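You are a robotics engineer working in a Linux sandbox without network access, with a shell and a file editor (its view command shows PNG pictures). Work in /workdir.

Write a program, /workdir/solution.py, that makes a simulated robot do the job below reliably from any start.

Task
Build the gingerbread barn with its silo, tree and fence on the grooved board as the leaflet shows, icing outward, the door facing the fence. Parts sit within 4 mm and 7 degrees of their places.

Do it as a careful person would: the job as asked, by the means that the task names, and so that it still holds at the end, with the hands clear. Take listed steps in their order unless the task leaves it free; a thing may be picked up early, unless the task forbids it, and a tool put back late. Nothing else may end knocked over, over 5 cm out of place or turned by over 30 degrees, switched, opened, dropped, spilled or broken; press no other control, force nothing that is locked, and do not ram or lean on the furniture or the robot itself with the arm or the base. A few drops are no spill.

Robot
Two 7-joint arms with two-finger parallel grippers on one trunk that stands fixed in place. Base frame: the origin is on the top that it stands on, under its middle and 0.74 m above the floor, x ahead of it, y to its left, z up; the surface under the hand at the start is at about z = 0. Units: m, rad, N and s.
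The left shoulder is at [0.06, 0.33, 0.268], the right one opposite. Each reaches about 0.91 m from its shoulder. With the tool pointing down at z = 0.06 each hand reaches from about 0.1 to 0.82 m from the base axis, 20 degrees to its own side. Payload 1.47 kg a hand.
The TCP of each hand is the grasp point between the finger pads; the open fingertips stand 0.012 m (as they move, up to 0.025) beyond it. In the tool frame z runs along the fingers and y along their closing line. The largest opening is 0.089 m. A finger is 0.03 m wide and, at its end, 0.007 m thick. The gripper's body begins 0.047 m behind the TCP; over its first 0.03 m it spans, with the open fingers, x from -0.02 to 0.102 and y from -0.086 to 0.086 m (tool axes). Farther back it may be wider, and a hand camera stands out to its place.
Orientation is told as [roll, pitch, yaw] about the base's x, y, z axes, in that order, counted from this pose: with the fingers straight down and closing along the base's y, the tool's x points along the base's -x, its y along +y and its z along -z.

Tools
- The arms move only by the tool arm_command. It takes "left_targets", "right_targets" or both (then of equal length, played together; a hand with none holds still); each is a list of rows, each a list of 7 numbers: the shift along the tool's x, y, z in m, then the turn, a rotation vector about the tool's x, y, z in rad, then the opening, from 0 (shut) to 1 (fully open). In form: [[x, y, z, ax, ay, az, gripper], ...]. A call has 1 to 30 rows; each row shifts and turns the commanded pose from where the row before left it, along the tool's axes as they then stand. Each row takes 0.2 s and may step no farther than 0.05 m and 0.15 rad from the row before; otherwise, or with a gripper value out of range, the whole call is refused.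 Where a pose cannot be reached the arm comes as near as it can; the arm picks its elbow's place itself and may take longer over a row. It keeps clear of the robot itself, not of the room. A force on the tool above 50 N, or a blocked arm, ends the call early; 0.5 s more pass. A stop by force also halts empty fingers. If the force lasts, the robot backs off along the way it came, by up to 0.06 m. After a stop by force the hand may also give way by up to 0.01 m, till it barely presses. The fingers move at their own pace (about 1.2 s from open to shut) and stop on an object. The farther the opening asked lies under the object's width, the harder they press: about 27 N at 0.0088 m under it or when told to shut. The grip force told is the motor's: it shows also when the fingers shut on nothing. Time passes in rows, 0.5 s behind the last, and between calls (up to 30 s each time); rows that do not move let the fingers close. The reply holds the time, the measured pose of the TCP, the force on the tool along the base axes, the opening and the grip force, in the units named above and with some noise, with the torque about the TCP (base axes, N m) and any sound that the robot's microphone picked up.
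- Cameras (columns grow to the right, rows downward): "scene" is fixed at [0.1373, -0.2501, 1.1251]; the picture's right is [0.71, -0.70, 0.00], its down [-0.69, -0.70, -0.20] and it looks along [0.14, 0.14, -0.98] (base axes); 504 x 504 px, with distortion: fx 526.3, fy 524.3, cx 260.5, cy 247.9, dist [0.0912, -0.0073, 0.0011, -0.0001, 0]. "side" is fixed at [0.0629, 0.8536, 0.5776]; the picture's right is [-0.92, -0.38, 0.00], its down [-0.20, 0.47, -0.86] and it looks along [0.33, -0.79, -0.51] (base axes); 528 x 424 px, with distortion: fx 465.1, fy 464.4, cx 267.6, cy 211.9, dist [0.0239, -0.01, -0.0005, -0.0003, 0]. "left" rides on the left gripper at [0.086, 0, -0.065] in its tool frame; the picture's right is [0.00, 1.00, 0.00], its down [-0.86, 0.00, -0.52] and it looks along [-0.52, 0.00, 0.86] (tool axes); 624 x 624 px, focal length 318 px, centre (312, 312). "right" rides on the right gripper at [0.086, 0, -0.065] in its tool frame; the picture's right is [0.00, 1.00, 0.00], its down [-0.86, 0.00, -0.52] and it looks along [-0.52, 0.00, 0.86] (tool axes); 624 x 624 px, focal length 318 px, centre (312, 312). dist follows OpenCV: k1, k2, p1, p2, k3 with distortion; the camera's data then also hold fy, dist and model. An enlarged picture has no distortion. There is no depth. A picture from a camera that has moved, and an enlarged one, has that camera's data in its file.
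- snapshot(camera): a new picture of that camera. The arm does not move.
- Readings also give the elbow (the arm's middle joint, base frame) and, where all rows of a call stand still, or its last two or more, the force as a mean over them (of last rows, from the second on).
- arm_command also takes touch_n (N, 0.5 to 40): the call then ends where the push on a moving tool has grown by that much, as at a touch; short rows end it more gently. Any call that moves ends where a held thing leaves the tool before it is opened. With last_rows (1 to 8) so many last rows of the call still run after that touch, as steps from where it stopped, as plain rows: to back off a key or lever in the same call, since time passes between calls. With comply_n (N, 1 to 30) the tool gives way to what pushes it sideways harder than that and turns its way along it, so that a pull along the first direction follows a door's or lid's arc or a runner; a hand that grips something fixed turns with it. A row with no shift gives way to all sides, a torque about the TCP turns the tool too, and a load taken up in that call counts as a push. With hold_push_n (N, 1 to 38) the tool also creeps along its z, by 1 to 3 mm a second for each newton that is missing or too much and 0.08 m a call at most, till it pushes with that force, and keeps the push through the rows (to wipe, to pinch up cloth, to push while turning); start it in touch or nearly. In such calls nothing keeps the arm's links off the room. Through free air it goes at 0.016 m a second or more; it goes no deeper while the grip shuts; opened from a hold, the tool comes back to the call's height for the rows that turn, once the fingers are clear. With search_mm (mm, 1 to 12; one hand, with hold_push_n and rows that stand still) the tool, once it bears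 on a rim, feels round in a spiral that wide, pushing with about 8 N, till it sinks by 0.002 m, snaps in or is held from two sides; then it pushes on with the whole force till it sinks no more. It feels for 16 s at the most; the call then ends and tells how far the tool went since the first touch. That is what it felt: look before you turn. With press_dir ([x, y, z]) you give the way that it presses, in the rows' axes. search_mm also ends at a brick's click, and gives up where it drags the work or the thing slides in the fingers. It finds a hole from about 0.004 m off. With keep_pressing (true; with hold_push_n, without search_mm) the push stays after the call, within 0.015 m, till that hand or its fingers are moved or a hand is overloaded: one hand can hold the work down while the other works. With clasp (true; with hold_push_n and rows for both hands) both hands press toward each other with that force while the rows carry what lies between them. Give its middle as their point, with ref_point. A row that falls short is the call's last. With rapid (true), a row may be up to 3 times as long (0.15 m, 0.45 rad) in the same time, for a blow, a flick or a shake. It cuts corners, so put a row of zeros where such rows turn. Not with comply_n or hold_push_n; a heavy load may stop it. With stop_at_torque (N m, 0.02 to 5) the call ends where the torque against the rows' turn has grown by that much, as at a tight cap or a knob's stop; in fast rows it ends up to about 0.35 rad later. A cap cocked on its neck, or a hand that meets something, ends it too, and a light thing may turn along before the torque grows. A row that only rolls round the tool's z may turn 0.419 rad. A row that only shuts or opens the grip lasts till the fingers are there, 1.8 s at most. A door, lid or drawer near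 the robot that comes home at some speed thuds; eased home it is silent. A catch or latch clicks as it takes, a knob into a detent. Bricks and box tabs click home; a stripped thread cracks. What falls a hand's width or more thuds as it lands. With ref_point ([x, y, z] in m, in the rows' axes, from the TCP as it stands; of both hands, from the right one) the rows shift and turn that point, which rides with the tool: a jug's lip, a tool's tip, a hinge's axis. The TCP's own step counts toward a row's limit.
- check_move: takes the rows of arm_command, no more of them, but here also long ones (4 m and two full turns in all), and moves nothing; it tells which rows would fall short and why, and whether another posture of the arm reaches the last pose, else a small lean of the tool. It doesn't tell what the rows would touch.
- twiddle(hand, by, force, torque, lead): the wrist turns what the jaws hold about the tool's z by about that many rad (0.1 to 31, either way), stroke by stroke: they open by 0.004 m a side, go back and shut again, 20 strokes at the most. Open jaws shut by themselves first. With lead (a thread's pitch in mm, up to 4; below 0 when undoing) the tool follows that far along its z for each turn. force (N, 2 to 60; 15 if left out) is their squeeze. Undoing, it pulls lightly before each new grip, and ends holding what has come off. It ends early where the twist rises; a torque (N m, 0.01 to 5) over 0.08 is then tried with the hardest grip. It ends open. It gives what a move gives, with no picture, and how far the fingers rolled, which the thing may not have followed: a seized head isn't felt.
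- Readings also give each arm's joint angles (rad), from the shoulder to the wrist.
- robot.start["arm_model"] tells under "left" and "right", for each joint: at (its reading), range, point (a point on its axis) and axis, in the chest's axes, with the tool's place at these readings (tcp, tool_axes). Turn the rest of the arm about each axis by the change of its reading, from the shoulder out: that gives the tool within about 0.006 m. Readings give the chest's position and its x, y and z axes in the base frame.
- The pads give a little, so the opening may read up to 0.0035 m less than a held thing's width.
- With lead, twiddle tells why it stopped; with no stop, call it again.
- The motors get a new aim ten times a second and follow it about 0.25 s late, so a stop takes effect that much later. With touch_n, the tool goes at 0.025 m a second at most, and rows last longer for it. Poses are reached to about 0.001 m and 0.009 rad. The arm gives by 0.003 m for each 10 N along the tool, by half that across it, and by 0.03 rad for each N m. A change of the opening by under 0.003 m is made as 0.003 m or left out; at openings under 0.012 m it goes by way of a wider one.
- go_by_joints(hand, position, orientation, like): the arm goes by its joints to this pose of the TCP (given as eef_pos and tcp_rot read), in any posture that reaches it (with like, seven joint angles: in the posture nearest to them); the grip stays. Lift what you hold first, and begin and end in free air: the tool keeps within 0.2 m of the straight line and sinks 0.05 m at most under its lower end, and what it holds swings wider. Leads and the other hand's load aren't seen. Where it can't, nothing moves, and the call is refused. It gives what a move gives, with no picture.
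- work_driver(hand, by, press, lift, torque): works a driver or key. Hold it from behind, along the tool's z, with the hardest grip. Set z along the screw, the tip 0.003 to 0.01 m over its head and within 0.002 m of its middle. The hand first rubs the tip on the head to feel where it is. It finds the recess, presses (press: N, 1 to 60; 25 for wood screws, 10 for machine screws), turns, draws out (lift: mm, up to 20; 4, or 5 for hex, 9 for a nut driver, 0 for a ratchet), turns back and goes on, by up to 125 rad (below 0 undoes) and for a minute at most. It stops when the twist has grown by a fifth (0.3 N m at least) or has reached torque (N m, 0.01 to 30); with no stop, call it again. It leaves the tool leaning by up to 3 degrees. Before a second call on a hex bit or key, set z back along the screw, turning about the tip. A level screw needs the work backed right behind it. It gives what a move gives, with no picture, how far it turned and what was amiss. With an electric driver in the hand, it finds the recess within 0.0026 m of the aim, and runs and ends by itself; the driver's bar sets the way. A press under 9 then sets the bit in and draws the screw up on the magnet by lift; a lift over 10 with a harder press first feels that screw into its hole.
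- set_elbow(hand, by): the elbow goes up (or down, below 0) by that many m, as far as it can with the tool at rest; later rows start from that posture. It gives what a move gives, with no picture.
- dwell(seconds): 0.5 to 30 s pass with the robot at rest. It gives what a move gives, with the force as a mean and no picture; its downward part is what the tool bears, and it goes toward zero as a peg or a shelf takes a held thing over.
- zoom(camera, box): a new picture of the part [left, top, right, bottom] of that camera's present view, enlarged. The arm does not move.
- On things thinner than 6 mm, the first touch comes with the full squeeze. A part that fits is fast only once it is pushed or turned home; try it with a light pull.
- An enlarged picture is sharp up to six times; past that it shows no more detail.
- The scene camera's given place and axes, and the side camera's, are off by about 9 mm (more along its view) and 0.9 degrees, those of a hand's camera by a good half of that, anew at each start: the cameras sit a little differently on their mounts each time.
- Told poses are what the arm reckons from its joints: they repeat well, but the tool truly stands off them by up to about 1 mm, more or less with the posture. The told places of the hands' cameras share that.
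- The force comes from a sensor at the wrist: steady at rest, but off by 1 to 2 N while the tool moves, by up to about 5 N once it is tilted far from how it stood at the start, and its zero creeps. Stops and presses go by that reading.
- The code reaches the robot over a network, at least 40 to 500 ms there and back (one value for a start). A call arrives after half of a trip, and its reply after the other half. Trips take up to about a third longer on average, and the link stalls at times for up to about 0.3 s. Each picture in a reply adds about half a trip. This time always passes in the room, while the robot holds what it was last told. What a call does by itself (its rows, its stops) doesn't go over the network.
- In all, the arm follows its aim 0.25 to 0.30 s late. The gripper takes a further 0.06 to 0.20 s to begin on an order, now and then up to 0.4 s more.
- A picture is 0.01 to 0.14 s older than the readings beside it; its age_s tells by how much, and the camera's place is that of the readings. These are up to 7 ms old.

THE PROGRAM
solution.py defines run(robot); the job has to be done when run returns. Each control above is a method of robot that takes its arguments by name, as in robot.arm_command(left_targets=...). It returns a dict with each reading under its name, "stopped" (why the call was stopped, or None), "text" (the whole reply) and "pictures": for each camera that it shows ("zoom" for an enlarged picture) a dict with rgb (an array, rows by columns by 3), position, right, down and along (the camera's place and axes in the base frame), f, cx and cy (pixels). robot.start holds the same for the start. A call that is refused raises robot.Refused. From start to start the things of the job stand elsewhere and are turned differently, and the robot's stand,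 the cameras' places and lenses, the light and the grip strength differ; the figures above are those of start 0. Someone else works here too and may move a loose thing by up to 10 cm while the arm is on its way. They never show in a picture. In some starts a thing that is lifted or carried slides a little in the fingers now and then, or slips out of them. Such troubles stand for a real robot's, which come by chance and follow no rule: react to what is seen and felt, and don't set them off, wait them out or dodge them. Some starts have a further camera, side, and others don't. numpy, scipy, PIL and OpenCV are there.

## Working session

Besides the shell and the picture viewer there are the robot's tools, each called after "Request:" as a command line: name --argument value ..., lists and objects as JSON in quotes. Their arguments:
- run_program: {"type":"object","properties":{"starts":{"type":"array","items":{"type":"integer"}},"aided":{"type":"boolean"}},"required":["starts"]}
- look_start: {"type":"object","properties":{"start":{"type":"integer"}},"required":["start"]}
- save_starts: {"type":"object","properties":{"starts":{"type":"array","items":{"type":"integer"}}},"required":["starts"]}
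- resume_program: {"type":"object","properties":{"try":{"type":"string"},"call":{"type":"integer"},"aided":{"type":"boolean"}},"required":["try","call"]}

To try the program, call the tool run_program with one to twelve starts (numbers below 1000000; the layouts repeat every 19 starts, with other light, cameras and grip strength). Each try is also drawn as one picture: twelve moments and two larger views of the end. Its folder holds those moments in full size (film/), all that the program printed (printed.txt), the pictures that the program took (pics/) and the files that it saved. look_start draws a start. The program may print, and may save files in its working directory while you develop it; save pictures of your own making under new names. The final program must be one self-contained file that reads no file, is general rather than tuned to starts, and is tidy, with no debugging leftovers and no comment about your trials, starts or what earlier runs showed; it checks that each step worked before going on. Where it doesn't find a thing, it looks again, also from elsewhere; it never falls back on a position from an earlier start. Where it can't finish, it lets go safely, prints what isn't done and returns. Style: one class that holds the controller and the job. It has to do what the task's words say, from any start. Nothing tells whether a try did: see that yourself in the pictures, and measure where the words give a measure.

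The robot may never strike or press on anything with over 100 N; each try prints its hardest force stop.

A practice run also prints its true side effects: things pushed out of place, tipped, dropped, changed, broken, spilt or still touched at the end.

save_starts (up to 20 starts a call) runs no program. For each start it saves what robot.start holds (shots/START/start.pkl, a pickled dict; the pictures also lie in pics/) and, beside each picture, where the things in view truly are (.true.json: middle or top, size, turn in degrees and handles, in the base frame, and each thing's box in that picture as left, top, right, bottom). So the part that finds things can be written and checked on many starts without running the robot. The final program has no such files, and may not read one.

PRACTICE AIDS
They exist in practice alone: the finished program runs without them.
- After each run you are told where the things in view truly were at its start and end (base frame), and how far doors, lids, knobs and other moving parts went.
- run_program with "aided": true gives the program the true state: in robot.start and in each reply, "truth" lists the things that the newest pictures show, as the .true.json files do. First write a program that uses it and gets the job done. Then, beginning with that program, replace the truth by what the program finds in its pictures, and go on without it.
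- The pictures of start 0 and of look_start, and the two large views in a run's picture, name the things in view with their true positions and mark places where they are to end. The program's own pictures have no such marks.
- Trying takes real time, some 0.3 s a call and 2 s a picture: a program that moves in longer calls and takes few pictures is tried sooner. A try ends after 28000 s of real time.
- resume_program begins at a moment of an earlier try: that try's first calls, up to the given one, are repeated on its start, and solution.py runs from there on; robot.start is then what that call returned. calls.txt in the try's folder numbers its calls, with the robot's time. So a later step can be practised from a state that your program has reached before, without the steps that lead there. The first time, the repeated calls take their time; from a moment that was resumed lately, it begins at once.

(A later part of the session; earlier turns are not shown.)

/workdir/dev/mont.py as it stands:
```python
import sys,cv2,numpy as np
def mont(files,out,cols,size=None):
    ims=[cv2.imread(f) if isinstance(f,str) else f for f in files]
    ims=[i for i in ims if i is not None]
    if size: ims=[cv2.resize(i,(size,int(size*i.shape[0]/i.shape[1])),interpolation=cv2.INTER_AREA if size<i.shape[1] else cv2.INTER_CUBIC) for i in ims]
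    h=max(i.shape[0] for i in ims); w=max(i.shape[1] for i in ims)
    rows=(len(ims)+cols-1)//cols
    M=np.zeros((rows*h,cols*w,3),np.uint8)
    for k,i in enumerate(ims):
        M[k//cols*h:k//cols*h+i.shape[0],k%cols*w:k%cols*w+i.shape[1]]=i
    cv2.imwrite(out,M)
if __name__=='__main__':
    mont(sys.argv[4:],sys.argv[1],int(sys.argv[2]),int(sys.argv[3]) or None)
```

```bash
cd /workdir; sed -n 1200,1630p dev/main.py
```

```text
    def squeeze(self, hand, part, grasp):
        """Shuts the fingers gently on the part; grips anew where they came down on it too hard."""
        for tried in range(3):
            if tried:
                self.set_opening(hand, grasp.opening)
            self.set_opening(hand, grasp.width - grasp.squeeze + 0.2 * tried)
            self.note("gripped", part.name, self.opening(hand), self.readings[hand + "_grasp_force"])
            if self.readings[hand + "_grasp_force"] < 16:
                break
        if grasp.rough and self.readings[hand + "_grasp_force"] < 4:
            self.set_opening(hand, max(grasp.width - grasp.squeeze - 3.5, 0))
        if abs(self.opening(hand) - grasp.width) > 3 + 3 * grasp.rough or not self.holding(hand):
            self.set_opening(hand, grasp.opening)
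            raise RuntimeError(f"the fingers missed the {part.name}")

    def pick(self, hand, part, grasp):
        """Looks at the part from just above it, grips it and makes sure that it is held."""
        self.grip[hand] = grasp.opening * MM / FULL_OPENING
        back = self.standoff(part, grasp)
        above, views, by_faces = part.pose @ grasp.pose @ spot(z=-back), [], grasp.width < 8
        part.lost = True
        part.tried.append(grasp.pose)
        self.travel(hand, above)
        for side in (-1, 1) if by_faces else ():
            aside = frame(0.03 * UP) @ above @ spot(-50, 110 * side)
            way = [frame(0.03 * UP) @ above, aside]
            if not views and self.squeeze_cost(aside, grasp.opening, part, 0.02) < 1 and self.can_reach(hand, way):
                self.move(hand, way)
                views.append(self.look(hand, self.corners(part)))
                self.move(hand, [way[0], above])
        if not self.refine(views + [self.look(hand, self.corners(part))], part):
            raise RuntimeError(f"the {part.name} is not where it was")
        take = part.pose @ grasp.pose
        self.move(hand, [take @ spot(z=35 - back)])
        self.send(hand, self.rows(hand, [take], 0.005) + self.still(hand, 2), touch_n=6)
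        if norm((inv(take) @ self.tool(hand))[:3, 3]) > 0.003:
            raise RuntimeError(f"the fingers do not get round the {part.name}")
        held = inv(self.tool(hand)) @ part.pose
        self.squeeze(hand, part, grasp)
        if by_faces:
            normal = inv(grasp.pose)[1, :3] @ held[:3, :3].T
            held = frame(turn=np.cross(normal, (0, 1, 0))) @ held
            held[1, 3] = inv(grasp.pose)[1, 3]
        part.held, part.taken, part.grasp = held, held, grasp
        part.down, part.slide = -self.tool(hand)[2, :3] * (1, 0, 1), 0
        part.base, part.seat, part.pose, part.refusals, self.load[hand] = None, None, None, 0, part

    def look_at_load(self, hand, seat):
        """Measures how the part lies in the fingers and where its seat is; tells whether a plate sits askew."""
        part, target = self.load[hand], self.where(seat)
        if not self.holding(hand):
            raise RuntimeError(f"the {part.name} slipped out")
        view = self.look(hand, np.vstack([apply(self.tool(hand), self.cargo(hand)), target[:3, 3]]), 0.01)
        by_faces = part.grasp.width < 8
        stiff = by_faces or part.kind in ("stick", "dome")
        squash = 0 if stiff else min((self.opening(hand) + 0.3) / part.grasp.width - 1, 0)

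        def merit(slide):
            pose = view.tool @ np.diag([1, 1 + squash, 1, 1]) @ frame(slide * MM * part.down) @ part.taken
            _, across, offsets, trust = self.measure(view, part, pose, 0.0015)
            weights = 1 + 4 * by_faces * (np.abs(across @ view.tool[:3, 1]) < 0.3)
            return weights @ (2 * trust * ramp(np.abs(offsets), 0.002, 0.0005) - 1), weights.sum()

        merits = {slide: merit(slide) for slide in range(-6, int(min(part.grasp.bite, 40)) + 1)}
        best = max(merits, key=merits.get)
        self.note("slide", part.name, best, merits[best][0], merits[part.slide], squash)
        if abs(best - part.slide) > 2 and merits[best][0] > merits[part.slide][0] + 0.2 * merits[part.slide][1] + 5:
            part.slide = best
            self.note("SLID", part.name, best)
        guess, pivot = view.tool @ frame(part.slide * MM * part.down) @ part.taken, view.tool @ spot(z=12)
        if by_faces:
            spread, pivot = [1e-5, 2e-4, 1e-5, 0.003, 1e-5, 0.003, 0.1], view.tool @ spot(86, 0, -65)
        elif part.slide or part.grasp.rough:
            spread = [0.0015, 0.001, 0.0015, 0.03, 0.08, 0.03, 0.1]
        else:
            spread = [0.0004, 0.0007, 0.0004, 0.01, 0.01, 0.01, 0.1]
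        pose, support = self.fit([view], part, guess, spread, 0.004 + 0.004 * (spread[0] > 0.001), pivot, squash)
        self.note("in hand", part.name, support, (pose[:3, 3] - guess[:3, 3]) @ view.tool[:3, :3],
                  turn_of(pose @ inv(guess)) @ view.tool[:3, :3])
        part.pose = pose if support > 0.5 else guess
        part.held = inv(view.tool) @ part.pose
        if seat.base is not None:
            self.trim(view, seat)
        _, across, offsets, trust = self.measure(view, part, part.pose, 0.006)
        ends = (np.abs(across @ view.tool[:3, 1]) < 0.3) & (trust > 0.3)
        return by_faces and (np.abs(offsets[ends]) > 0.0018).sum() > 2

    def hop(self, part, seat, heights):
        """The sideways shift at which to try a seat next, after stops at these heights; None if all are tried."""
        line, axes = [0, 1, -1, 2, -2, 3, -3], self.where(seat)[:3, :2].T
        if seat.base is not None and seat.base.kind == "rack":
            return line[len(heights)] * MM * seat.base.pose[:3, 1] if len(heights) < 7 else None
        if part.kind == "wall":
            on_rim, wedged, on_gable = np.bincount(np.digitize(heights, (0.014, 0.055)), minlength=3)
            hopeful = on_rim < 5 and not wedged and on_gable < min(2 * len(part.tried) - 1, 5)
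            return np.array([1.1 * line[on_gable], 0.9 * line[on_rim]]) * MM @ axes if hopeful else None
        grid = sorted(((i + j / 2, j * 0.87) for i in range(-3, 4) for j in range(-3, 4)),
                      key=lambda p: np.hypot(p[0], 1.2 * p[1]))
        spacing = 0.7 if part.kind == "silo" else 1.1
        return np.multiply(grid[len(heights)], spacing * MM) @ axes if len(heights) < 19 else None

    def place(self, hand, seat):
        """Lines the held part up over its seat and lowers it; tells whether it came to bear on the bottom."""
        part = self.load[hand]

        def over():
            return self.hover(self.where(seat) @ inv(part.held), seat)

        def level_goal(height, aside=0):
            """The tool as it is turned now, with the part's foot that high over the seat."""
            pose = self.tool(hand)
            foot = self.where(seat)[:3, 3] + aside + lead * (height > 0.0025)
            pose[:3, 3] += foot + height * out - (pose @ part.held)[:3, 3]
            return pose

        axes = (self.where(seat) @ inv(seat.pose))[:3, :3]
        out, lead = axes @ seat.out, axes @ seat.lead
        self.shift(self.board, self.board.anchor)
        self.travel(hand, frame(0.025 * out) @ over())
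        if seat.base is not None:
            view = self.look(hand, self.corners(seat.base))
            if seat.base is not self.board:
                seat.base.anchor = seat.base.pose
                self.refine([view], seat.base, 0.004)
            if self.trim(view, seat) < 0.2 and self.in_sight([view], seat.base) and not part.grasp.rough:
                raise RuntimeError(f"the {seat.base.name} is not where it was")
        self.look_at_load(hand, seat)
        self.move(hand, [frame(0.015 * out) @ over(), over()], 0.004, touch_n=5)
        heights = []
        while (aside := self.hop(part, seat, heights)) is not None:
            if self.look_at_load(hand, seat) and len(heights) > 2 and seat.base is self.board:
                break
            if norm(turn_of(over() @ inv(self.tool(hand))) * (0.3, 0.3, 1)) > 0.004:
                self.move(hand, [frame(0.006 * out) @ over() @ frame(turn=(0.03, 0, 0)), frame(0.006 * out) @ over(),
                                 over()])
                self.look_at_load(hand, seat)
            stops = [(seat.depth + 0.007, 0.003), (seat.depth + 0.002, 0.002), (seat.depth - 0.003, 0.0006)]
            stops += [(0.016, 0.003)] * (seat.depth > 0.03) + [(0.002, 0.0007)] * bool(lead.any()) + [(-0.009, 0.001)]
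            rows, last = [], self.tool(hand)
            for height, step in stops:
                rows += self.rows(hand, [level_goal(height, aside)], step, start=last)
                last = level_goal(height, aside)
            stopped = self.send(hand, rows, touch_n=2)
            height = (self.tool(hand)[:3, 3] - level_goal(0)[:3, 3]) @ out
            self.note("lowered", part.name, len(heights), bool(stopped), height * 1000, aside,
                      (self.tool(hand)[:3, 3] - level_goal(0)[:3, 3]) @ self.where(seat)[:3, :3])
            if stopped and (seat.base is None or height < min(0.005, seat.depth / 2 + 5e-4)):
                self.settle(part, seat)
                return True
            heights.append(height)
            self.move(hand, [frame(out * (seat.depth + 0.014 - height)) @ self.tool(hand)])
        return False

    def straighten(self, hand, seat):
        """Stands a gripped plate upright if it only leans in this seat; tells whether that was so."""
        part = self.load[hand]
        pose = self.tool(hand) @ part.held
        error = inv(self.where(seat)) @ pose
        if part.kind not in PLATES or norm(error[:3, 3]) > 0.003 or norm(turn_of(error)) > 0.3:
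            return False
        self.move(hand, [pose @ frame(turn=turn_of(error) * (-1, 0, 0)) @ inv(part.held)], 0.001, touch_n=8)
        self.note("straightened", part.name, turn_of(error))
        self.settle(part, seat)
        return True

    def spread(self, hand):
        """Eases a gable to the outer side of its groove, which leaves the walls more room."""
        outward = self.load[hand].pose[:3, :3] @ (0, -1.2 * MM, 1.2 * MM)
        self.send(hand, self.rows(hand, [frame(outward) @ self.tool(hand)]) + self.still(hand, 2))
        self.note("spread", self.readings[hand + "_contact_force"])

    def settle(self, part, seat):
        part.pose, part.base, part.lost = self.where(seat), seat.base, False
        part.seat = seat if seat.base is self.board else None

    def release(self, hand, away=UP):
        self.set_opening(hand, self.load[hand].grasp.width + 8)
        self.load[hand] = None
        clear = frame(away * 0.03) @ self.tool(hand)
        self.move(hand, [clear, frame(0.04 * UP) @ clear], 0.015)

    def set_down(self, hand):
        """Empties a hand after a setback: at a station if it can, else on a free spot of the table."""
        part = self.load[hand]
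        self.lose(part, self.tool(hand))
        if not self.holding(hand):
            self.load[hand] = None
            return
        stations = self.stations(part, part.grasp.rough)
        costs = [self.efforts(part, self.where(s), [part.grasp], False)[HANDS.index(hand), 0]
                 + norm(turn_of(self.where(s) @ inv(self.tool(hand) @ part.held))) for s in stations]
        for cost, station in sorted(zip(costs, stations), key=lambda pair: pair[0])[:6]:
            hover = self.hover(self.where(station) @ inv(part.held), station)
            if cost < 50 and part.refusals < 2 and self.way_to(hand, hover):
                part.refusals += 1
                if self.place(hand, station):
                    return self.release(hand)
        for place in self.free_spots(part):
            goal = frame(turn=heading(self.tool(hand)) * UP) @ TOOL_DOWN
            goal[:3, 3] = place[:3, 3] + (0.03 - apply(goal, self.cargo(hand))[:, 2].min()) * UP
            way = self.way_to(hand, goal)
            if way:
                self.move(hand, way)
                self.send(hand, self.rows(hand, [frame(-0.04 * UP) @ goal], 0.002), touch_n=2)
                self.lose(part, goal)
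                return self.release(hand)
        raise RuntimeError(f"the {part.name} cannot be set down")

    def sits(self, part, seat):
        """Whether the part is well within what is allowed of this seat."""
        error = inv(self.where(seat)) @ part.pose
        axis = {"silo": 2, "dome": 2, "stick": 1}.get(part.kind)
        angle = norm(turn_of(error)) if axis is None else np.arccos(np.clip(error[axis, axis], -1, 1))
        limit = 3 * DEG if part.kind == "gable" else 6 * DEG
        return norm(apply(error, part.shape.middle) - part.shape.middle) < 0.0035 and angle < limit

    def inspect(self, views, part):
        """Measures a part in its seat; one that is not there is to be put in again."""
        if not self.in_sight(views, part):
            return
        plate = part.kind in (*PLATES, "fence")
        pose, support = part.pose, 0
        for lean, slack in [(0, 1)] + [(lean, 1) for lean in (-0.07, 0.07, -0.14, 0.14) if plate] + [(0, 8)]:
            if support < 0.6:
                spread = [*np.multiply([0.001, 0.001, 0.0005, 0.02, 0.005, 0.02], slack), 0.1 if plate else 1e-4]
                found = self.fit(views, part, part.pose @ frame(turn=(lean, 0, 0)), spread, 0.003 + slack * MM)
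                pose, support = found if found[1] > support + 0.1 * (lean != 0 or slack > 1) else (pose, support)
        error = inv(self.where(part.seat)) @ pose
        self.note("inspect", part.name, support, error[:3, 3], turn_of(error))
        part.pose = pose if support > 0.5 else part.pose
        if support < 0.3:
            self.lose(part, part.pose)
        elif not self.sits(part, part.seat):
            part.seat = None

    def audit(self):
        """Inspects what is built from all round, but for the parts that others cover."""
        views = self.close_ups(np.vstack([self.corners(t) for t in self.things if t.seat or t is self.board]),
                               heading(self.board.pose) + np.array([-100, 20, 140]) * DEG, 0.33)
        if not views:
            raise RuntimeError("the board cannot be looked at")
        self.refine(views, self.board, 0.003)
        for part in [t for name in ORDER[::-1] for t in self.things if t.name == name and t.seat]:
            if not any(other.seat for other in self.things if other.kind == COVERS.get(part.kind)):
                self.inspect(views, part)

    def carry(self, option):
        """Takes a part to the seat or station planned, else to some other station; tells whether it got there."""
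        hand, part = option.hand, option.part
        self.pick(hand, part, option.grasp)
        if not self.straighten(hand, option.seat):
            self.move(hand, [frame(0.02 * UP) @ self.tool(hand)], 0.01)
            if not self.place(hand, option.seat):
                self.set_down(hand)
                if part.lost:
                    raise RuntimeError(f"the {part.name} does not go in")
                return False
        if part.kind == "gable" and part.seat:
            self.spread(hand)
        part.tried.pop()
        self.release(hand, unit(self.hover(np.eye(4), option.seat)[:3, 3]))
        return True

    def install(self, part):
        """Brings a part to its seat, by way of stations where it must."""
        stays = []
        for _ in range(9):
            if part.kind in ("gable", "wall", "fence") and not part.read and abs(part.pose[2, 1]) < 0.5:
                faces = heading(part.pose) + np.array([90, -90]) * DEG
                if not self.read_icing(self.close_ups(self.corners(part), faces), part):
                    part.lost = True
                    raise RuntimeError(f"the icing of the {part.name} does not show")
                if part is not self.next_part():
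                    return
            stays.append(part.pose)
            option = self.plan(part, stays) or self.plan_clearing(part)
            if option is None:
                raise RuntimeError(f"no hand can take the {part.name} to its place")
            if not self.carry(option):
                stays.clear()
            elif part.seat:
                view = self.look(option.hand, np.vstack([self.corners(part), apply(part.pose, [(0, 0, -0.02)])]), 0.02)
                self.trim(view, part.seat)
                self.inspect([view], part)
                if part.seat or part.lost:
                    return
                stays.clear()
        raise RuntimeError(f"the {part.name} does not get to its place")

    def overview(self, swing):
        """Pictures of the whole table: from both hands, high up and all round, and from the fixed camera."""
        views = []
        for hand in HANDS:
            self.climb(hand)
            self.set_opening(hand, 18)
        for hand in HANDS:
            self.make_room(hand)
            for azimuth, radius, wrist in LOOKOUTS:
                if self.fly(hand, SIDES[hand] * (azimuth + swing) * DEG, radius, 0.47,
                            SIDES[hand] * (wrist - 2 * swing) % 360 * DEG):
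                    views.append(self.look(hand))
        height, width = self.robot.start["pictures"]["scene"]["rgb"].shape[:2]
        picture = self.robot.zoom(camera="scene", box=[0, 0, width, height])["pictures"]["zoom"]
        pose = frame(picture["position"])
        pose[:3, :3] = np.c_[picture["right"], picture["down"], picture["along"]]
        return views + [self.make_view("scene", picture, pose)]

    def still_there(self, views, thing):
        maps = [self.evidence(view, thing) for view in views]
        chosen = self.clearest(views, maps, thing.shape, thing.pose, 2)
        support = self.fit(chosen, thing, thing.pose, [0.002, 0.002, 3e-4, 0.002, 0.002, 0.02, 1e-4], 0.004)[1]
        self.note("still there", thing.name, support)
        return support > (0.2 if thing.kind == "roof" else 0.35)

    def follow(self, views, holder):
        """Finds the board or a holder anew if it was moved; what stands on it goes along."""
        old = holder.pose
        if old is not None and not self.still_there(views, holder):
            holder.pose = None
            new = holder.pose if self.find(views, holder) else old
            holder.pose = old
            if holder is self.board:
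                self.calibrated.clear()
            self.shift(holder, new @ spot(yaw=np.pi * (holder is not self.board and new[:3, 0] @ old[:3, 0] < 0)))

    def seek(self, views, thing):
        """Looks for a thing whose place is not known; a part that has come to lie in a seat is left there."""
        thing.read, thing.name = False, thing.kind
        if not thing.lost and self.find(views, thing) or thing.kind in ORDER and self.track_down(views, thing):
            thing.lost = False
            if thing is self.next_part():
                thing.seat = next((seat for seat in self.seats(thing) if self.sits(thing, seat)), None)
                thing.base = self.board if thing.seat else thing.base

    def survey(self):
        """Looks over the table, again from elsewhere if need be, till it is known where every thing of the kit is."""
        holders = [t for t in self.things if t.kind in HOLDERS.values()]
        parts = self.things[1 + len(holders):]
        for swing in (0, 14, -8):
            views = self.overview(swing)
            self.follow(views, self.board)
            if self.board.pose is None and not self.find(views, self.board):
                continue
            for hand in sorted(set(HANDS) - self.calibrated):
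                self.carve(views)
                self.calibrate(hand)
            for view in views[:-1]:
                view.pose = view.tool @ self.mount[view.hand]
            seen = self.fit(views[-1:], self.board, self.board.pose, [0.02, 0.02] + [1e-4] * 3 + [0.03, 1e-4], 0.025)[0]
            views[-1].pose = self.board.pose @ inv(seen) @ views[-1].pose
            for holder in holders:
                self.follow(views, holder)
                if holder.pose is None:
                    self.find(views, holder)
            if any(part.seat for part in parts):
                self.audit()
            for part in parts:
                if part.pose is not None and not part.seat and (part.lost or not self.still_there(views, part)):
                    self.lose(part, part.pose)
            near = []
            if any(part.pose is None and not part.lost and HOLDERS.get(part.kind) == "rack" for part in parts):
                for rack in [t for t in holders if t.kind == "rack" and t.pose is not None]:
                    near += self.close_ups(apply(rack.pose, np.vstack(block(-50, 50, -65, 65, 0, 95)) * MM),
                                           heading(rack.pose) + np.array([90, -90]) * DEG)
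            for part in [part for part in parts if part.pose is None]:
                self.seek(views + near, part)
            for part in parts:
                if part.pose is not None and part.base and not part.read and part.kind in ("gable", "wall", "fence"):
                    self.read_icing(near, part)
            self.carve(views)
            if all(thing.pose is not None for thing in self.things):
                self.fixtures = (self.heights > 0.04) | (norm(CELLS - MAST, axis=2) < 0.13)
                return
        raise RuntimeError("the " + ", ".join(t.name for t in self.things if t.pose is None) + " cannot be found")

    # ------------------------------------------------------------------ the job

    def pending(self):
        """The parts that are not in their places yet, in the leaflet's order."""
        return [t for name in ORDER for t in self.things if t.name == name and not t.seat]

    def next_part(self):
        return next(iter(self.pending()), None)

    def empty_hands(self):
        for hand in HANDS:
            if self.load[hand] is not None:
                self.set_down(hand)

    def assemble(self):
        """Puts the parts in one by one; looks the work over before the roof and the stick go on and at the end."""
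        for _ in range(len(KIT)):
            part = self.next_part()
            if part is not None:
                self.install(part)
            following = self.next_part()
            if following is None or following.kind == COVERS.get(part.kind) != "dome":
                self.audit()
            for part in self.pending():
                if part.lost:
                    raise RuntimeError(f"the {part.name} did not stay in its place")
            if not self.pending():
                return
        raise RuntimeError("parts keep leaving their places")

    def attempt(self, *steps):
        """Does the steps in turn; tells whether all of them went well, and prints why not."""
        try:
            for step in steps:
                step()
        except (RuntimeError, ValueError, IndexError, self.robot.Refused) as trouble:
            print(f"Setback: {trouble}.")
            self.note("TROUBLE", trouble)
            return False
        return True

    def build(self):
        done = any(self.attempt(self.empty_hands, self.survey, self.assemble) for _ in range(SETBACKS))
        any(self.attempt(self.empty_hands) for _ in range(2))
        for hand in HANDS:
            self.attempt(lambda: self.park(hand))
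        missing = ", ".join(part.name for part in self.pending()) or "the last look at the work"
        print("The barn is built." if done else f"Not done: {missing}.")


def run(robot):
    BarnBuilder(robot).build()
```

```bash
cd /workdir; ls runs | tail -12; ls runs/056_start116 | head -30; grep -v "near seat\|slide \|in hand\|found \|hunted" runs/056_start116/log.txt | cut -c1-170 | head -150
```

```text
055_start72
055_start73
055_start74
055_start75
055_start76
055_start77
056_start116
056_start46
056_start49
056_start68
056_start70
056_start77
calls.txt
film
film.png
log.txt
pics
printed.txt
solution.py
state0227_window_gable.pkl
state0609_door_gable.pkl
state0659_wall.pkl
state0706_wall.pkl
state0788_window_gable.pkl
state0820_door_gable.pkl
view0012.pkl
view0014.pkl
view0016.pkl
view0018.pkl
view0020.pkl
view0022.pkl
view0024.pkl
view0028.pkl
view0030.pkl
view0032.pkl
view0034.pkl
view0036.pkl
view0038.pkl
view0040.pkl
view0041.pkl
view0048.pkl
view0051.pkl
[6] swivel right [ 0.96 -0.43 -0.69  1.75 -0.27  1.72 -2.67] [ 0.04 -0.42  0.55]
   [45 check_move] left hand would fall short: row 8, 9, 10 (row 8: the arm is stretched; short by 0.049 m and 0.0 rad; no clear posture reaches the last pose from here; 
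[57 t=96.0] calibrated left 4 0.8723 [ -0.56  -0.85  -0.02  -0.03   0.02  -2.98  -1.2   -7.64 -11.62  -8.5    3.32  -3.59]
[91 t=151.4] calibrated right 6 0.8227 [ -0.25  -0.18   0.01  -0.04   0.04  -1.6    4.56  -5.22  -0.79 -10.32  -9.92  -1.12]
[114 t=211.2] tracked wall 3 [0.39, 0.28, 0.41, 0.41, 0.49, 0.41, 0.33] [417.67  70.9   11.01]
[124 t=240.7] tracked tree 3 [] [406.77  64.08  18.01]
[134 t=268.9] tracked fence 3 [0.37, 0.35] [410.64  61.44  10.08]
[134 t=268.9] icing door gable 108.6 [-197, 20, -186, -137]
[134 t=268.9] icing window gable 0 [-798, -934]
[134 t=268.9] icing wall 198.3 [-233, 162, -218, -92]
[171 t=343.2] still there board 0.7277
[171 t=343.2] still there rack 0.7668
[171 t=343.2] still there rest 0.8352
[171 t=343.2] still there stick 0.9506
[171 t=343.2] still there door gable 0.8897
[171 t=343.2] still there window gable 0.3298
[171 t=343.2] still there wall 0.8964
[171 t=343.2] still there dome 0.9322
[171 t=343.2] still there roof 0.4948
[171 t=343.2] still there roof 0.3672
[171 t=343.2] still there silo 0.3686
[209 t=425.6] tracked gable 3 [] [228.92 -68.35   0.45]
[227 t=466.5] tracked gable 3 [0.11, 0.12, 0.11, 0.16, 0.16, 0.12, 0.14, 0.18, 0.99] [ 273.16 -495.61   60.03]
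[227 t=466.5] icing window gable 76.8 [-183, -13]
[227 t=466.5] lies window gable [ 274.49 -496.04   55.43] [  -0.73   -1.7  1000.  ]
[227 t=466.5] icing wall 205.8 [-241, 169, -227, -96]
[227 t=466.5] icing fence 691.2 [584, 584, -60, -60]
   [234 check_move] left hand would fall short: row 6, 7, 8, 9, 10, 11, 12, 13, 14, 15, 16, 17, 18, 19, 20, 21, 22, 23, 24, 25 (row 6: the arm would meet the other arm; s
   [235 check_move] left hand would fall short: row 6, 7, 8, 9, 10, 11, 12, 13, 14 (row 6: the arm would meet the other arm; short by 0.054 m and 0.07 rad; another postur
   [237 check_move] left hand would fall short: row 6, 7, 8, 9, 10, 11, 12, 13, 14, 15, 16, 17, 18, 19, 20, 21, 22, 23, 24, 25 (row 6: the arm would meet the other arm; s
   [238 check_move] left hand would fall short: row 6, 7, 8, 9, 10, 11, 12, 13, 14 (row 6: the arm would meet the other arm; short by 0.05 m and 0.087 rad; another postur
   [240 check_move] left hand would fall short: row 6, 7, 8, 9, 10, 11, 12, 13, 14, 15, 16, 17, 18, 19, 20, 21, 22, 23, 24, 25 (row 6: the arm would meet the other arm; s
   [241 check_move] left hand would fall short: row 6, 7, 8, 9, 10, 11, 12, 13, 14 (row 6: the arm would meet the other arm; short by 0.058 m and 0.087 rad; another postu
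   [243 check_move] left hand would fall short: row 6, 7, 8, 9, 10, 11, 12, 13, 14, 15, 16, 17, 18, 19, 20, 21, 22, 23, 24, 25 (row 6: the arm would meet the other arm; s
   [244 check_move] left hand would fall short: row 6, 7, 8, 9, 10, 11, 12, 13, 14 (row 6: the arm would meet the other arm; short by 0.051 m and 0.07 rad; another postur
   [246 check_move] left hand would fall short: row 6, 7, 8, 9, 10, 11, 12, 13, 14, 15, 16, 17, 18, 19, 20, 21, 22, 23, 24, 25 (row 6: the arm would meet the other arm; s
   [247 check_move] left hand would fall short: row 6, 7, 8, 9, 10, 11, 12, 13, 14 (row 6: the arm would meet the other arm; short by 0.06 m and 0.087 rad; another postur
   [249 check_move] left hand would fall short: row 6, 7, 8, 9, 10, 11, 12, 13, 14, 15, 16, 17, 18, 19, 20, 21, 22, 23, 24, 25 (row 6: the arm would meet the other arm; s
   [250 check_move] left hand would fall short: row 6, 7, 8, 9, 10, 11, 12, 13, 14 (row 6: the arm would meet the other arm; short by 0.053 m and 0.07 rad; another postur
   [252 check_move] left hand would fall short: row 6, 7, 8, 9, 10, 11, 12, 13, 14, 15, 16, 17, 18, 19, 20, 21, 22, 23, 24, 25 (row 6: the arm would meet the other arm; s
   [253 check_move] left hand would fall short: row 6, 7, 8, 9, 10, 11, 12, 13, 14 (row 6: the arm would meet the other arm; short by 0.055 m and 0.087 rad; another postu
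   [255 check_move] left hand would fall short: row 6, 7, 8, 9, 10, 11, 12, 13, 14, 15, 16, 17, 18, 19, 20, 21, 22, 23, 24, 25 (row 6: the arm would meet the other arm; s
   [256 check_move] left hand would fall short: row 6, 7, 8, 9, 10, 11, 12, 13, 14 (row 6: the arm would meet the other arm; short by 0.041 m and 0.087 rad; another postu
[261 t=512.9] plan window gable right 12 23.72 0
[268 t=522.0] refine window gable 0.9288 [-0.16 -0.07  0.23] [-0.7   0.49  2.44]
[272 t=528.9] gripped window gable 6.7 7.7
[276] swivel right [ 0.05 -0.74 -0.74  2.82 -0.57  1.   -1.96] [-0.11 -0.37  0.51]
[277 t=538.2] refine rack 0.9146 [0.37 0.02 0.65] [-2.28 -1.    2.  ]
[279] swivel right [ 0.06 -0.67 -0.79  2.85 -0.61  0.9  -1.96] [-0.09 -0.38  0.52]
[281] swivel right [ 0.09 -0.56 -0.86  2.88 -0.63  0.76 -1.96] [-0.06 -0.38  0.53]
[281 t=547.2] lowered window gable 0 True 0.1891 [-0. -0.  0.] [-0.75 -0.21  0.19]
[288 t=559.5] plan window gable right 0 19.99 50
[296 t=572.4] refine window gable 0.9919 [-0.02 -1.82 -0.61] [-0.59  1.09 -7.93]
[300 t=578.5] gripped window gable 6.7 5.5
[304] swivel right [ 0.48 -0.62  0.78  2.85 -0.03  1.51 -0.61] [-0.08 -0.36  0.53]
[307] swivel right [ 0.42 -0.52  0.85  2.87 -0.03  1.41 -0.55] [-0.06 -0.34  0.54]
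[311] swivel right [ 0.38 -0.44  0.88  2.88 -0.05  1.34 -0.5 ] [-0.04 -0.33  0.55]
[311 t=597.5] lowered window gable 0 True 10.4 [0. 0. 0.] [-0.27 -0.38 10.4 ]
[316] swivel right [ 0.39 -0.44  0.88  2.88 -0.06  1.33 -0.5 ] [-0.04 -0.33  0.55]
[316 t=604.3] lowered window gable 1 True 10 [-0.04  1.1   0.01] [-0.77  0.53 10.  ]
[319] swivel right [ 0.4  -0.45  0.86  2.89 -0.05  1.34 -0.5 ] [-0.05 -0.33  0.55]
[319 t=608.6] lowered window gable 2 True 11.48 [ 0.04 -1.1  -0.01] [ 0.77  0.48 11.48]
[322] swivel right [ 0.4  -0.44  0.87  2.88 -0.06  1.34 -0.49] [-0.04 -0.33  0.55]
[322 t=613.5] lowered window gable 3 True 10.54 [ 0.93  0.59 -0.  ] [-0.44  0.89 10.54]
[325] swivel right [ 0.41 -0.44  0.86  2.88 -0.06  1.34 -0.49] [-0.04 -0.33  0.55]
[325 t=618.4] lowered window gable 4 True 10.77 [-0.98  0.51  0.01] [ 0.08 -0.69 10.77]
[328] swivel right [ 0.41 -0.44  0.85  2.89 -0.07  1.33 -0.49] [-0.04 -0.33  0.55]
[328 t=623.2] lowered window gable 5 True 10.55 [ 0.98 -0.51 -0.01] [ 1.07  1.15 10.55]
[331] swivel right [ 0.41 -0.44  0.85  2.89 -0.06  1.34 -0.49] [-0.04 -0.33  0.55]
[331 t=628.0] lowered window gable 6 True 10.14 [-0.93 -0.59  0.  ] [ 0.92 -0.99 10.14]
[334] swivel right [ 0.41 -0.42  0.85  2.88 -0.07  1.33 -0.48] [-0.04 -0.33  0.55]
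[334 t=633.3] lowered window gable 7 True 9.4 [0.89 1.69 0.01] [-1.01  0.7   9.4 ]
[339] swivel right [ 0.42 -0.42  0.85  2.88 -0.07  1.34 -0.48] [-0.04 -0.33  0.55]
[339 t=640.4] lowered window gable 8 True 9.966 [-1.02  1.61  0.02] [-0.88 -0.74  9.97]
[344] swivel right [ 0.42 -0.43  0.84  2.89 -0.07  1.33 -0.48] [-0.04 -0.33  0.55]
[344 t=647.6] lowered window gable 9 True 9.987 [ 1.02 -1.61 -0.02] [1.82 0.97 9.99]
[349] swivel right [ 0.43 -0.41  0.83  2.88 -0.08  1.34 -0.48] [-0.04 -0.33  0.55]
[349 t=654.7] lowered window gable 10 True 9.722 [-0.89 -1.69 -0.01] [ 2.   -0.68  9.72]
[352] swivel right [ 0.43 -0.41  0.84  2.88 -0.08  1.33 -0.47] [-0.03 -0.33  0.55]
[352 t=660.0] lowered window gable 11 True 8.892 [-0.09  2.2   0.01] [-2.05 -0.35  8.89]
[355] swivel right [ 0.44 -0.42  0.82  2.89 -0.08  1.33 -0.48] [-0.04 -0.33  0.55]
[355 t=665.2] lowered window gable 12 True 9.729 [ 0.09 -2.2  -0.01] [ 2.86 -0.1   9.73]
[358] swivel right [ 0.43 -0.41  0.82  2.88 -0.09  1.33 -0.47] [-0.03 -0.33  0.55]
[358 t=670.5] lowered window gable 13 True 9.621 [ 1.91  0.08 -0.01] [0.56 1.19 9.62]
[361] swivel right [ 0.45 -0.41  0.82  2.88 -0.08  1.34 -0.47] [-0.03 -0.33  0.55]
[361 t=675.6] lowered window gable 14 True 9.708 [-1.91 -0.08  0.01] [ 0.76 -1.22  9.71]
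[366] swivel right [ 0.44 -0.41  0.81  2.88 -0.09  1.33 -0.47] [-0.03 -0.33  0.55]
[366 t=682.9] lowered window gable 15 True 9.945 [ 1.87  1.17 -0.  ] [-0.81  1.53  9.94]
[369] swivel right [ 0.46 -0.41  0.81  2.88 -0.08  1.34 -0.46] [-0.03 -0.33  0.55]
[369 t=687.8] lowered window gable 16 True 9.833 [-1.96  1.02  0.02] [-0.19 -1.33  9.83]
[372] swivel right [ 0.45 -0.41  0.8   2.88 -0.09  1.34 -0.47] [-0.03 -0.33  0.55]
[372 t=692.7] lowered window gable 17 True 10.06 [ 1.96 -1.02 -0.02] [ 1.18  1.64 10.06]
[375] swivel right [ 0.46 -0.42  0.8   2.89 -0.08  1.34 -0.47] [-0.03 -0.34  0.55]
[375 t=697.8] lowered window gable 18 True 10.04 [-1.87 -1.18  0.  ] [ 1.1  -1.57 10.04]
[381 t=708.3] refine rack 0.9383 [-0.46 -0.67 -0.5 ] [-1.05  0.5  -0.3 ]
[387 t=719.4] lowered window gable 0 True -0.03434 [-0. -0.  0.] [ 0.39 -0.43 -0.03]
[394 t=728.7] plan window gable right 0 14.21 0
[401 t=737.0] refine window gable 0.9965 [0.19 0.77 0.26] [-0.98  2.08 -4.45]
[405 t=743.9] gripped window gable 6.7 4.7
[409] swivel right [ 0.06 -0.76 -0.74  2.83 -0.59  1.   -1.95] [-0.11 -0.37  0.51]
[410 t=753.1] refine rack 0.9146 [0.3  0.89 0.35] [-0.88  0.24  2.12]
[412] swivel right [ 0.07 -0.68 -0.8   2.86 -0.63  0.89 -1.95] [-0.09 -0.38  0.52]
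[414] swivel right [ 0.1  -0.57 -0.87  2.89 -0.65  0.76 -1.95] [-0.07 -0.38  0.53]
[414 t=761.9] lowered window gable 0 True -0.2922 [-0. -0.  0.] [-0.73  0.48 -0.29]
   [424 check_move] left hand would fall short: row 6, 7, 8, 9, 10, 11, 12, 13, 14, 15, 16, 17, 18, 19, 20, 21, 22, 23, 24, 25 (row 6: the arm would meet the other arm; s
   [425 check_move] left hand would fall short: row 6, 7, 8, 9, 10, 11, 12, 13, 14 (row 6: the arm would meet the other arm; short by 0.055 m and 0.07 rad; another postur
   [427 check_move] left hand would fall short: row 6, 7, 8, 9, 10, 11, 12, 13, 14, 15, 16, 17, 18, 19, 20, 21, 22, 23, 24, 25 (row 6: the arm would meet the other arm; s
   [428 check_move] left hand would fall short: row 6, 7, 8, 9, 10, 11, 12, 13, 14 (row 6: the arm would meet the other arm; short by 0.052 m and 0.087 rad; another postu
   [430 check_move] left hand would fall short: row 6, 7, 8, 9, 10, 11, 12, 13, 14, 15, 16, 17, 18, 19, 20, 21, 22, 23, 24, 25 (row 6: the arm would meet the other arm; s
   [431 check_move] left hand would fall short: row 6, 7, 8, 9, 10, 11, 12, 13, 14 (row 6: the arm would meet the other arm; short by 0.059 m and 0.087 rad; another postu
   [433 check_move] left hand would fall short: row 6, 7, 8, 9, 10, 11, 12, 13, 14, 15, 16, 17, 18, 19, 20, 21, 22, 23, 24, 25 (row 6: the arm would meet the other arm; s
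   [434 check_move] left hand would fall short: row 6, 7, 8, 9, 10, 11, 12, 13, 14 (row 6: the arm would meet the other arm; short by 0.06 m and 0.087 rad; another postur
   [436 check_move] left hand would fall short: row 6, 7, 8, 9, 10, 11, 12, 13, 14, 15, 16, 17, 18, 19, 20, 21, 22, 23, 24, 25 (row 6: the arm would meet the other arm; s
   [437 check_move] left hand would fall short: row 6, 7, 8, 9, 10, 11, 12, 13, 14 (row 6: the arm would meet the other arm; short by 0.051 m and 0.07 rad; another postur
   [439 check_move] left hand would fall short: row 6, 7, 8, 9, 10, 11, 12, 13, 14, 15, 16, 17, 18, 19, 20, 21, 22, 23, 24, 25 (row 6: the arm would meet the other arm; s
   [440 check_move] left hand would fall short: row 6, 7, 8, 9, 10, 11, 12, 13, 14 (row 6: the arm would meet the other arm; short by 0.055 m and 0.087 rad; another postu
   [442 check_move] left hand would fall short: row 6, 7, 8, 9, 10, 11, 12, 13, 14, 15, 16, 17, 18, 19, 20, 21, 22, 23, 24, 25 (row 6: the arm would meet the other arm; s
   [443 check_move] left hand would fall short: row 6, 7, 8, 9, 10, 11, 12, 13, 14 (row 6: the arm would meet the other arm; short by 0.057 m and 0.087 rad; another postu
   [445 check_move] left hand would fall short: row 6, 7, 8, 9, 10, 11, 12, 13, 14, 15, 16, 17, 18, 19, 20, 21, 22, 23, 24, 25 (row 6: the arm would meet the other arm; s
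   [446 check_move] left hand would fall short: row 6, 7, 8, 9, 10, 11, 12, 13, 14 (row 6: the arm would meet the other arm; short by 0.042 m and 0.087 rad; another postu
[451 t=804.0] plan dome right 0 6.336 0
[454 t=808.9] refine dome 0.8843 [0.87 0.7  0.6 ] [ -0.03  -0.04 -30.7 ]
[458 t=815.1] gripped dome 39 11.2
[462] swivel right [ 0.28  0.68  0.9   1.85 -0.66  0.94  1.49] [ 0.25 -0.23  0.47]
[464] swivel right [ 0.31  0.72  0.86  1.85 -0.69  0.9   1.5 ] [ 0.26 -0.23  0.47]
[466] swivel right [ 0.32  0.76  0.84  1.86 -0.74  0.87  1.53] [ 0.26 -0.22  0.46]
[466 t=832.0] lowered dome 0 True 0.1976 [0. 0. 0.] [0.37 0.38 0.2 ]
[471] swivel right [-0.22 -0.09  1.2   1.49  0.09  1.68  0.98] [ 0.06 -0.28  0.56]
   [478 check_move] left hand would fall short: row 6, 7, 8, 9, 10, 11, 12, 13, 14, 15, 16, 17, 18, 19, 20, 21, 22, 23, 24, 25 (row 6: the arm would meet the other arm; s
   [479 check_move] left hand would fall short: row 6, 7, 8, 9, 10, 11, 12, 13, 14 (row 6: the arm would meet the other arm; short by 0.055 m and 0.07 rad; another postur
   [481 check_move] left hand would fall short: row 6, 7, 8, 9, 10, 11, 12, 13, 14, 15, 16, 17, 18, 19, 20, 21, 22, 23, 24, 25 (row 6: the arm would meet the other arm; s
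   [482 check_move] left hand would fall short: row 6, 7, 8, 9, 10, 11, 12, 13, 14 (row 6: the arm would meet the other arm; short by 0.05 m and 0.087 rad; another postur
   [484 check_move] left hand would fall short: row 6, 7, 8, 9, 10, 11, 12, 13, 14, 15, 16, 17, 18, 19, 20, 21, 22, 23, 24, 25 (row 6: the arm would meet the other arm; s
   [485 check_move] left hand would fall short: row 6, 7, 8, 9, 10, 11, 12, 13, 14 (row 6: the arm would meet the other arm; short by 0.058 m and 0.087 rad; another postu
   [487 check_move] left hand would fall short: row 6, 7, 8, 9, 10, 11, 12, 13, 14, 15, 16, 17, 18, 19, 20, 21, 22, 23, 24, 25 (row 6: the arm would meet the other arm; s
   [488 check_move] left hand would fall short: row 6, 7, 8, 9, 10, 11, 12, 13, 14 (row 6: the arm would meet the other arm; short by 0.06 m and 0.087 rad; another postur
   [490 check_move] left hand would fall short: row 6, 7, 8, 9, 10, 11, 12, 13, 14, 15, 16, 17, 18, 19, 20, 21, 22, 23, 24, 25 (row 6: the arm would meet the other arm; s
   [491 check_move] left hand would fall short: row 6, 7, 8, 9, 10, 11, 12, 13, 14 (row 6: the arm would meet the other arm; short by 0.051 m and 0.07 rad; another postur
   [493 check_move] left hand would fall short: row 6, 7, 8, 9, 10, 11, 12, 13, 14, 15, 16, 17, 18, 19, 20, 21, 22, 23, 24, 25 (row 6: the arm would meet the other arm; s
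   [494 check_move] left hand would fall short: row 6, 7, 8, 9, 10, 11, 12, 13, 14 (row 6: the arm would meet the other arm; short by 0.055 m and 0.087 rad; another postu
   [496 check_move] left hand would fall short: row 6, 7, 8, 9, 10, 11, 12, 13, 14, 15, 16, 17, 18, 19, 20, 21, 22, 23, 24, 25 (row 6: the arm would meet the other arm; s
   [497 check_move] left hand would fall short: row 6, 7, 8, 9, 10, 11, 12, 13, 14 (row 6: the arm would meet the other arm; short by 0.057 m and 0.087 rad; another postu
   [499 check_move] left hand would fall short: row 6, 7, 8, 9, 10, 11, 12, 13, 14, 15, 16, 17, 18, 19, 20, 21, 22, 23, 24, 25 (row 6: the arm would meet the other arm; s
   [500 check_move] left hand would fall short: row 6, 7, 8, 9, 10, 11, 12, 13, 14 (row 6: the arm would meet the other arm; short by 0.042 m and 0.087 rad; another postu
[505 t=875.5] plan wall right 0 11.42 55
[512 t=884.7] refine wall 0.9576 [ 0.21 -0.79 -0.36] [ 0.27 -3.68 -4.64]
[516 t=891.4] gripped wall 6.7 8.9
[520] swivel right [ 0.29  0.29  1.15  2.28 -0.31  1.4   0.09] [ 0.15 -0.25  0.54]
[522] swivel right [ 0.33  0.35  1.1   2.3  -0.36  1.33  0.14] [ 0.16 -0.25  0.54]
[524] swivel right [ 0.38  0.41  1.05  2.31 -0.41  1.3   0.18] [ 0.17 -0.24  0.53]
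```

```bash
cd /workdir; cat dev/debug.py; cat dev/sum.sh; cat dev/show.py
```

```text
import pickle, time, traceback, sys
np.set_printoptions(precision=2, suppress=True, linewidth=200)
KINDS = {"grooved cake board": "board", "door gable": "gable", "window gable": "gable", "gingerbread wall": "wall", "gingerbread roof": "roof",
         "peppermint stick": "stick", "gingerbread silo": "silo", "candy dome": "dome", "gingerbread tree": "tree", "gingerbread fence": "fence", "biscuit rest": "rack", "candy rest": "rest"}
LOG = []
Trouble = RuntimeError
QUIET = False


def log(*words):
    LOG.append(" ".join(map(str, words)))
    if len(LOG) % 10 == 0: flush()


def flush():
    open("log.txt", "w").write("\n".join(LOG) + "\n")


class Spy:
    def __init__(self, robot):
        self.r = robot; self.start = robot.start; self.Refused = robot.Refused; self.n = 0; self.seen = []; self.last = None
    def __getattr__(self, name):
        def call(**kw):
            self.n += 1
            r = getattr(self.r, name)(**kw)
            if r.get("pictures"): self.last = list(r["pictures"].values())[0]; self.seen = r.get("truth") or []
            extra = [l for l in r["text"].split("\n") if not l.startswith(("left_", "right_", "chest", "t:")) and "allow a turn" not in l and "every row" not in l and "times; it has" not in l and l.strip() and "as much as was asked" not in l]
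            if extra and name not in ("snapshot", "zoom"): log(f"   [{self.n} {name}]", " | ".join(extra)[:230])
            return r
        return call


class Debug(BarnBuilder):
    def note(self, *words):
        def f(w):
            if isinstance(w, (float, np.floating)): return f"{w:.4g}"
            if isinstance(w, np.ndarray): return str(w * 1000)
            if isinstance(w, tuple): return str(np.array(w) * 1000)
            return str(w)
        log(f"[{self.robot.n} t={self.readings['t']}]", *map(f, words))
    def send(self, hand, rows, **o):
        before = self.readings[hand + "_grasp_force"], self.opening(hand)
        r = super().send(hand, rows, **o)
        now = self.readings[hand + "_grasp_force"], self.opening(hand)
        if self.load[hand] is not None and rows[-1][6] == getattr(self, "_g", None) and (abs(now[0] - before[0]) > 2.5 or abs(now[1] - before[1]) > 0.9): log(f"[{self.robot.n}] GRIP CHANGED", before, now)
        self._g = rows[-1][6]
        q = self.readings[hand + '_joint angles']
        if abs(q[2]) > 0.6 and len(rows) > 8: log(f'[{self.robot.n}] swivel', hand, np.array(q), np.array(self.readings[hand + '_elbow']))
        return r
    def dump(self, v):
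        hand = v.hand
        state = [(t.name, t.kind, t.pose, t.held, bool(t.seat)) for t in self.things]
        pickle.dump(dict(pic={k: x for k, x in self.robot.last.items() if k != "rgb"}, pose=v.pose, tool=getattr(v, "tool", None), hand=hand, opening=hand and self.opening(hand), things=state, truth=self.robot.seen,
                         load=[i for i, t in enumerate(self.things) if hand and t is self.load[hand]], n=self.robot.n, mount=self.mount), open(f"view{self.robot.n:04d}.pkl", "wb"))
    def install(self, part):
        save_state(self, part.name)
        super().install(part)
    def survey(self):
        if self.calibrated: save_state(self, "survey")
        super().survey()
    def make_view(self, *a):
        v = super().make_view(*a)
        self.dump(v)
        return v
    def look(self, hand, *a, **k):
        v = super().look(hand, *a, **k)
        self.dump(v)
        p = self.load[hand]
        if p is not None and self.robot.seen:
            mine = apply(v.tool @ p.held, p.shape.middle)
            c = [t for t in self.robot.seen if KINDS.get(t["name"]) == p.kind]
            if c:
                t = min(c, key=lambda t: norm(t["centre"] - mine))
                log("      truth-in-hand", (t["centre"] - mine) @ v.tool[:3, :3] * 1000, "yaw", round(wrap(t["yaw"] * DEG - heading(v.tool @ p.held)) / DEG, 1), "tilt", t["tilt"], "open", round(self.opening(hand), 1))
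        return v


def from_truth(self, truth):
    def pose_of(t):
        kind = KINDS[t["name"]]
        z = 20 if kind == "stick" else t["foot_top_z"][0] / MM
        return spot(t["centre"][0] / MM, t["centre"][1] / MM, z, (t["yaw"] + (90 if kind == "rest" else 0)) * DEG)
    def add(name, kind, pose):
        if not any(u.kind == kind and u.pose is not None and norm(u.pose[:2, 3] - pose[:2, 3]) < 0.03 for u in self.things):
            t = [u for u in self.things if u.kind == kind and u.pose is None][0]; t.name, t.pose = name, pose
    for t in truth:
        kind = KINDS.get(t["name"])
        if kind:
            add(t["name"] if kind == "gable" else kind, kind, pose_of(t))
            continue
        a, b, c = t["size"]; yaw = t["yaw"] * DEG
        u, v = np.moveaxis((CELLS - t["centre"][:2]) @ [[np.cos(yaw), -np.sin(yaw)], [np.sin(yaw), np.cos(yaw)]], -1, 0)
        h = (abs(u) < a / 2 + 0.005) * (v < b / 2) * np.clip((v + b / 2) / (0.65 * b), 0, 1) * c if "leaflet" in t["name"] else (np.hypot(u, v) < a / 2 + 0.005) * c
        self.heights = np.maximum(self.heights, h)
    for t in list(self.things):
        for kind, base, z in (("stick", "rest", 20), ("wall", "rack", 6)):
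            if t.kind == kind: add(base, base, t.pose @ spot(z=-z))
    for t in self.things:
        if t.kind in HOLDERS: t.base = min([u for u in self.things if u.kind == HOLDERS[t.kind]], key=lambda u: norm(u.pose[:3, 3] - t.pose[:3, 3]))


class SurveyOnly(Debug):
    def build(self):
        self.survey()
        save_state(self, "end")


def save_state(self, name):
    state = {k: v for k, v in self.__dict__.items() if k not in ("robot", "hand_shapes")}
    state["start"] = {k: v for k, v in self.robot.start.items()}
    pickle.dump(state, open(f"state{self.robot.n:04d}_{name.replace(' ', '_')}.pkl", "wb"))


def run(robot, cls=None):
    spy = Spy(robot)
    b = None
    try:
        b = (cls or MODE)(spy)
        b.build()
    except Exception as e:
        log(traceback.format_exc())
        print("EXC", repr(e)[:100])
    log("cpu", time.process_time())
    flush()
    print("seated", sum(bool(t.seat) for t in b.things), "hops", sum("lowered" in l for l in LOG), "slides", sorted({(l.split()[3], l.split()[-1]) for l in LOG if "SLID" in l}))



class Resumed(Debug):
    """Goes on from a state that an earlier run saved."""
    def __init__(self, robot):
        state = pickle.load(open(RESUME, "rb"))
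        now = robot.start; robot.start = state.pop("start")
        super().__init__(robot)
        state.pop('shapes'); self.__dict__.update(state); self.readings.update(now)
        for t in self.things: t.shape = self.shapes[t.kind]; t.refusals = 0; t.anchor = getattr(t, 'anchor', t.pose); t.last = getattr(t, 'last', np.array(self.readings[min(HANDS, key=lambda h: self.readings[h + '_eef_pos'][2]) + '_eef_pos'][:2]))
        if 'fixtures' not in state: self.fixtures = self.fixtures | (self.heights > 0.04)
        self.skip = "survey" not in RESUME
    def survey(self):
        if not self.skip: super().survey()
        self.skip = False
#!/bin/bash
# sum.sh RUNPREFIX: what stands out in each log
cd /workdir; for r in runs/$1*; do echo "== $r"; sed 's/  */ /g; s/\[ /[/g' $r/log.txt | awk '
/TROUBLE|straightened|Traceback|Error/ {print substr($0,1,150)}
/ plan /{c=$(NF-1); if (c>14) print substr($0,1,80)}
/ lowered /{n=($5=="gable")?$6:$5; if (n>=6) last[$4]=n}
/ icing /{a=($5=="gable")?$6:$5; if (a<40 && $4!="silo" && $4!="roof" && $4!="dome" && $4!="stick" && $4!="tree") print substr($0,1,80)}
/ calibrated /{if ($6<0.65||$5<4) print substr($0,1,60)}
/ inspect /{s=($5=="gable")?$6:$5; if (s<0.45) print substr($0,1,60)}
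END{for(k in last) print "hops",k,last[k]}'; done
import sys; sys.path.insert(0,'/workdir/dev')
from replay import *
from mont import mont
run=sys.argv[1]; b=builder(int(run.split('start')[1])); ims=[]
overlay='-n' not in sys.argv
for n in [int(a) for a in sys.argv[2:] if a!='-n']:
    v=load(b,run,n); im=cv2.resize(v.raw[:,:,::-1],None,fx=1.25,fy=1.25,interpolation=cv2.INTER_CUBIC)
    for t in b.things:
        P=t.pose
        if any(b.things[i] is t for i in (v.d['load'] or [])): P=v.tool@t.held
        if P is not None and overlay: draw(b,v,t,P,im,up=1.25)
    cv2.putText(im,str(n),(5,25),0,0.8,(255,255,0),2); ims.append(im)
mont(ims,'/tmp/m.png',2 if len(ims)<=4 else 3,None if len(ims)<=4 else 560)
```

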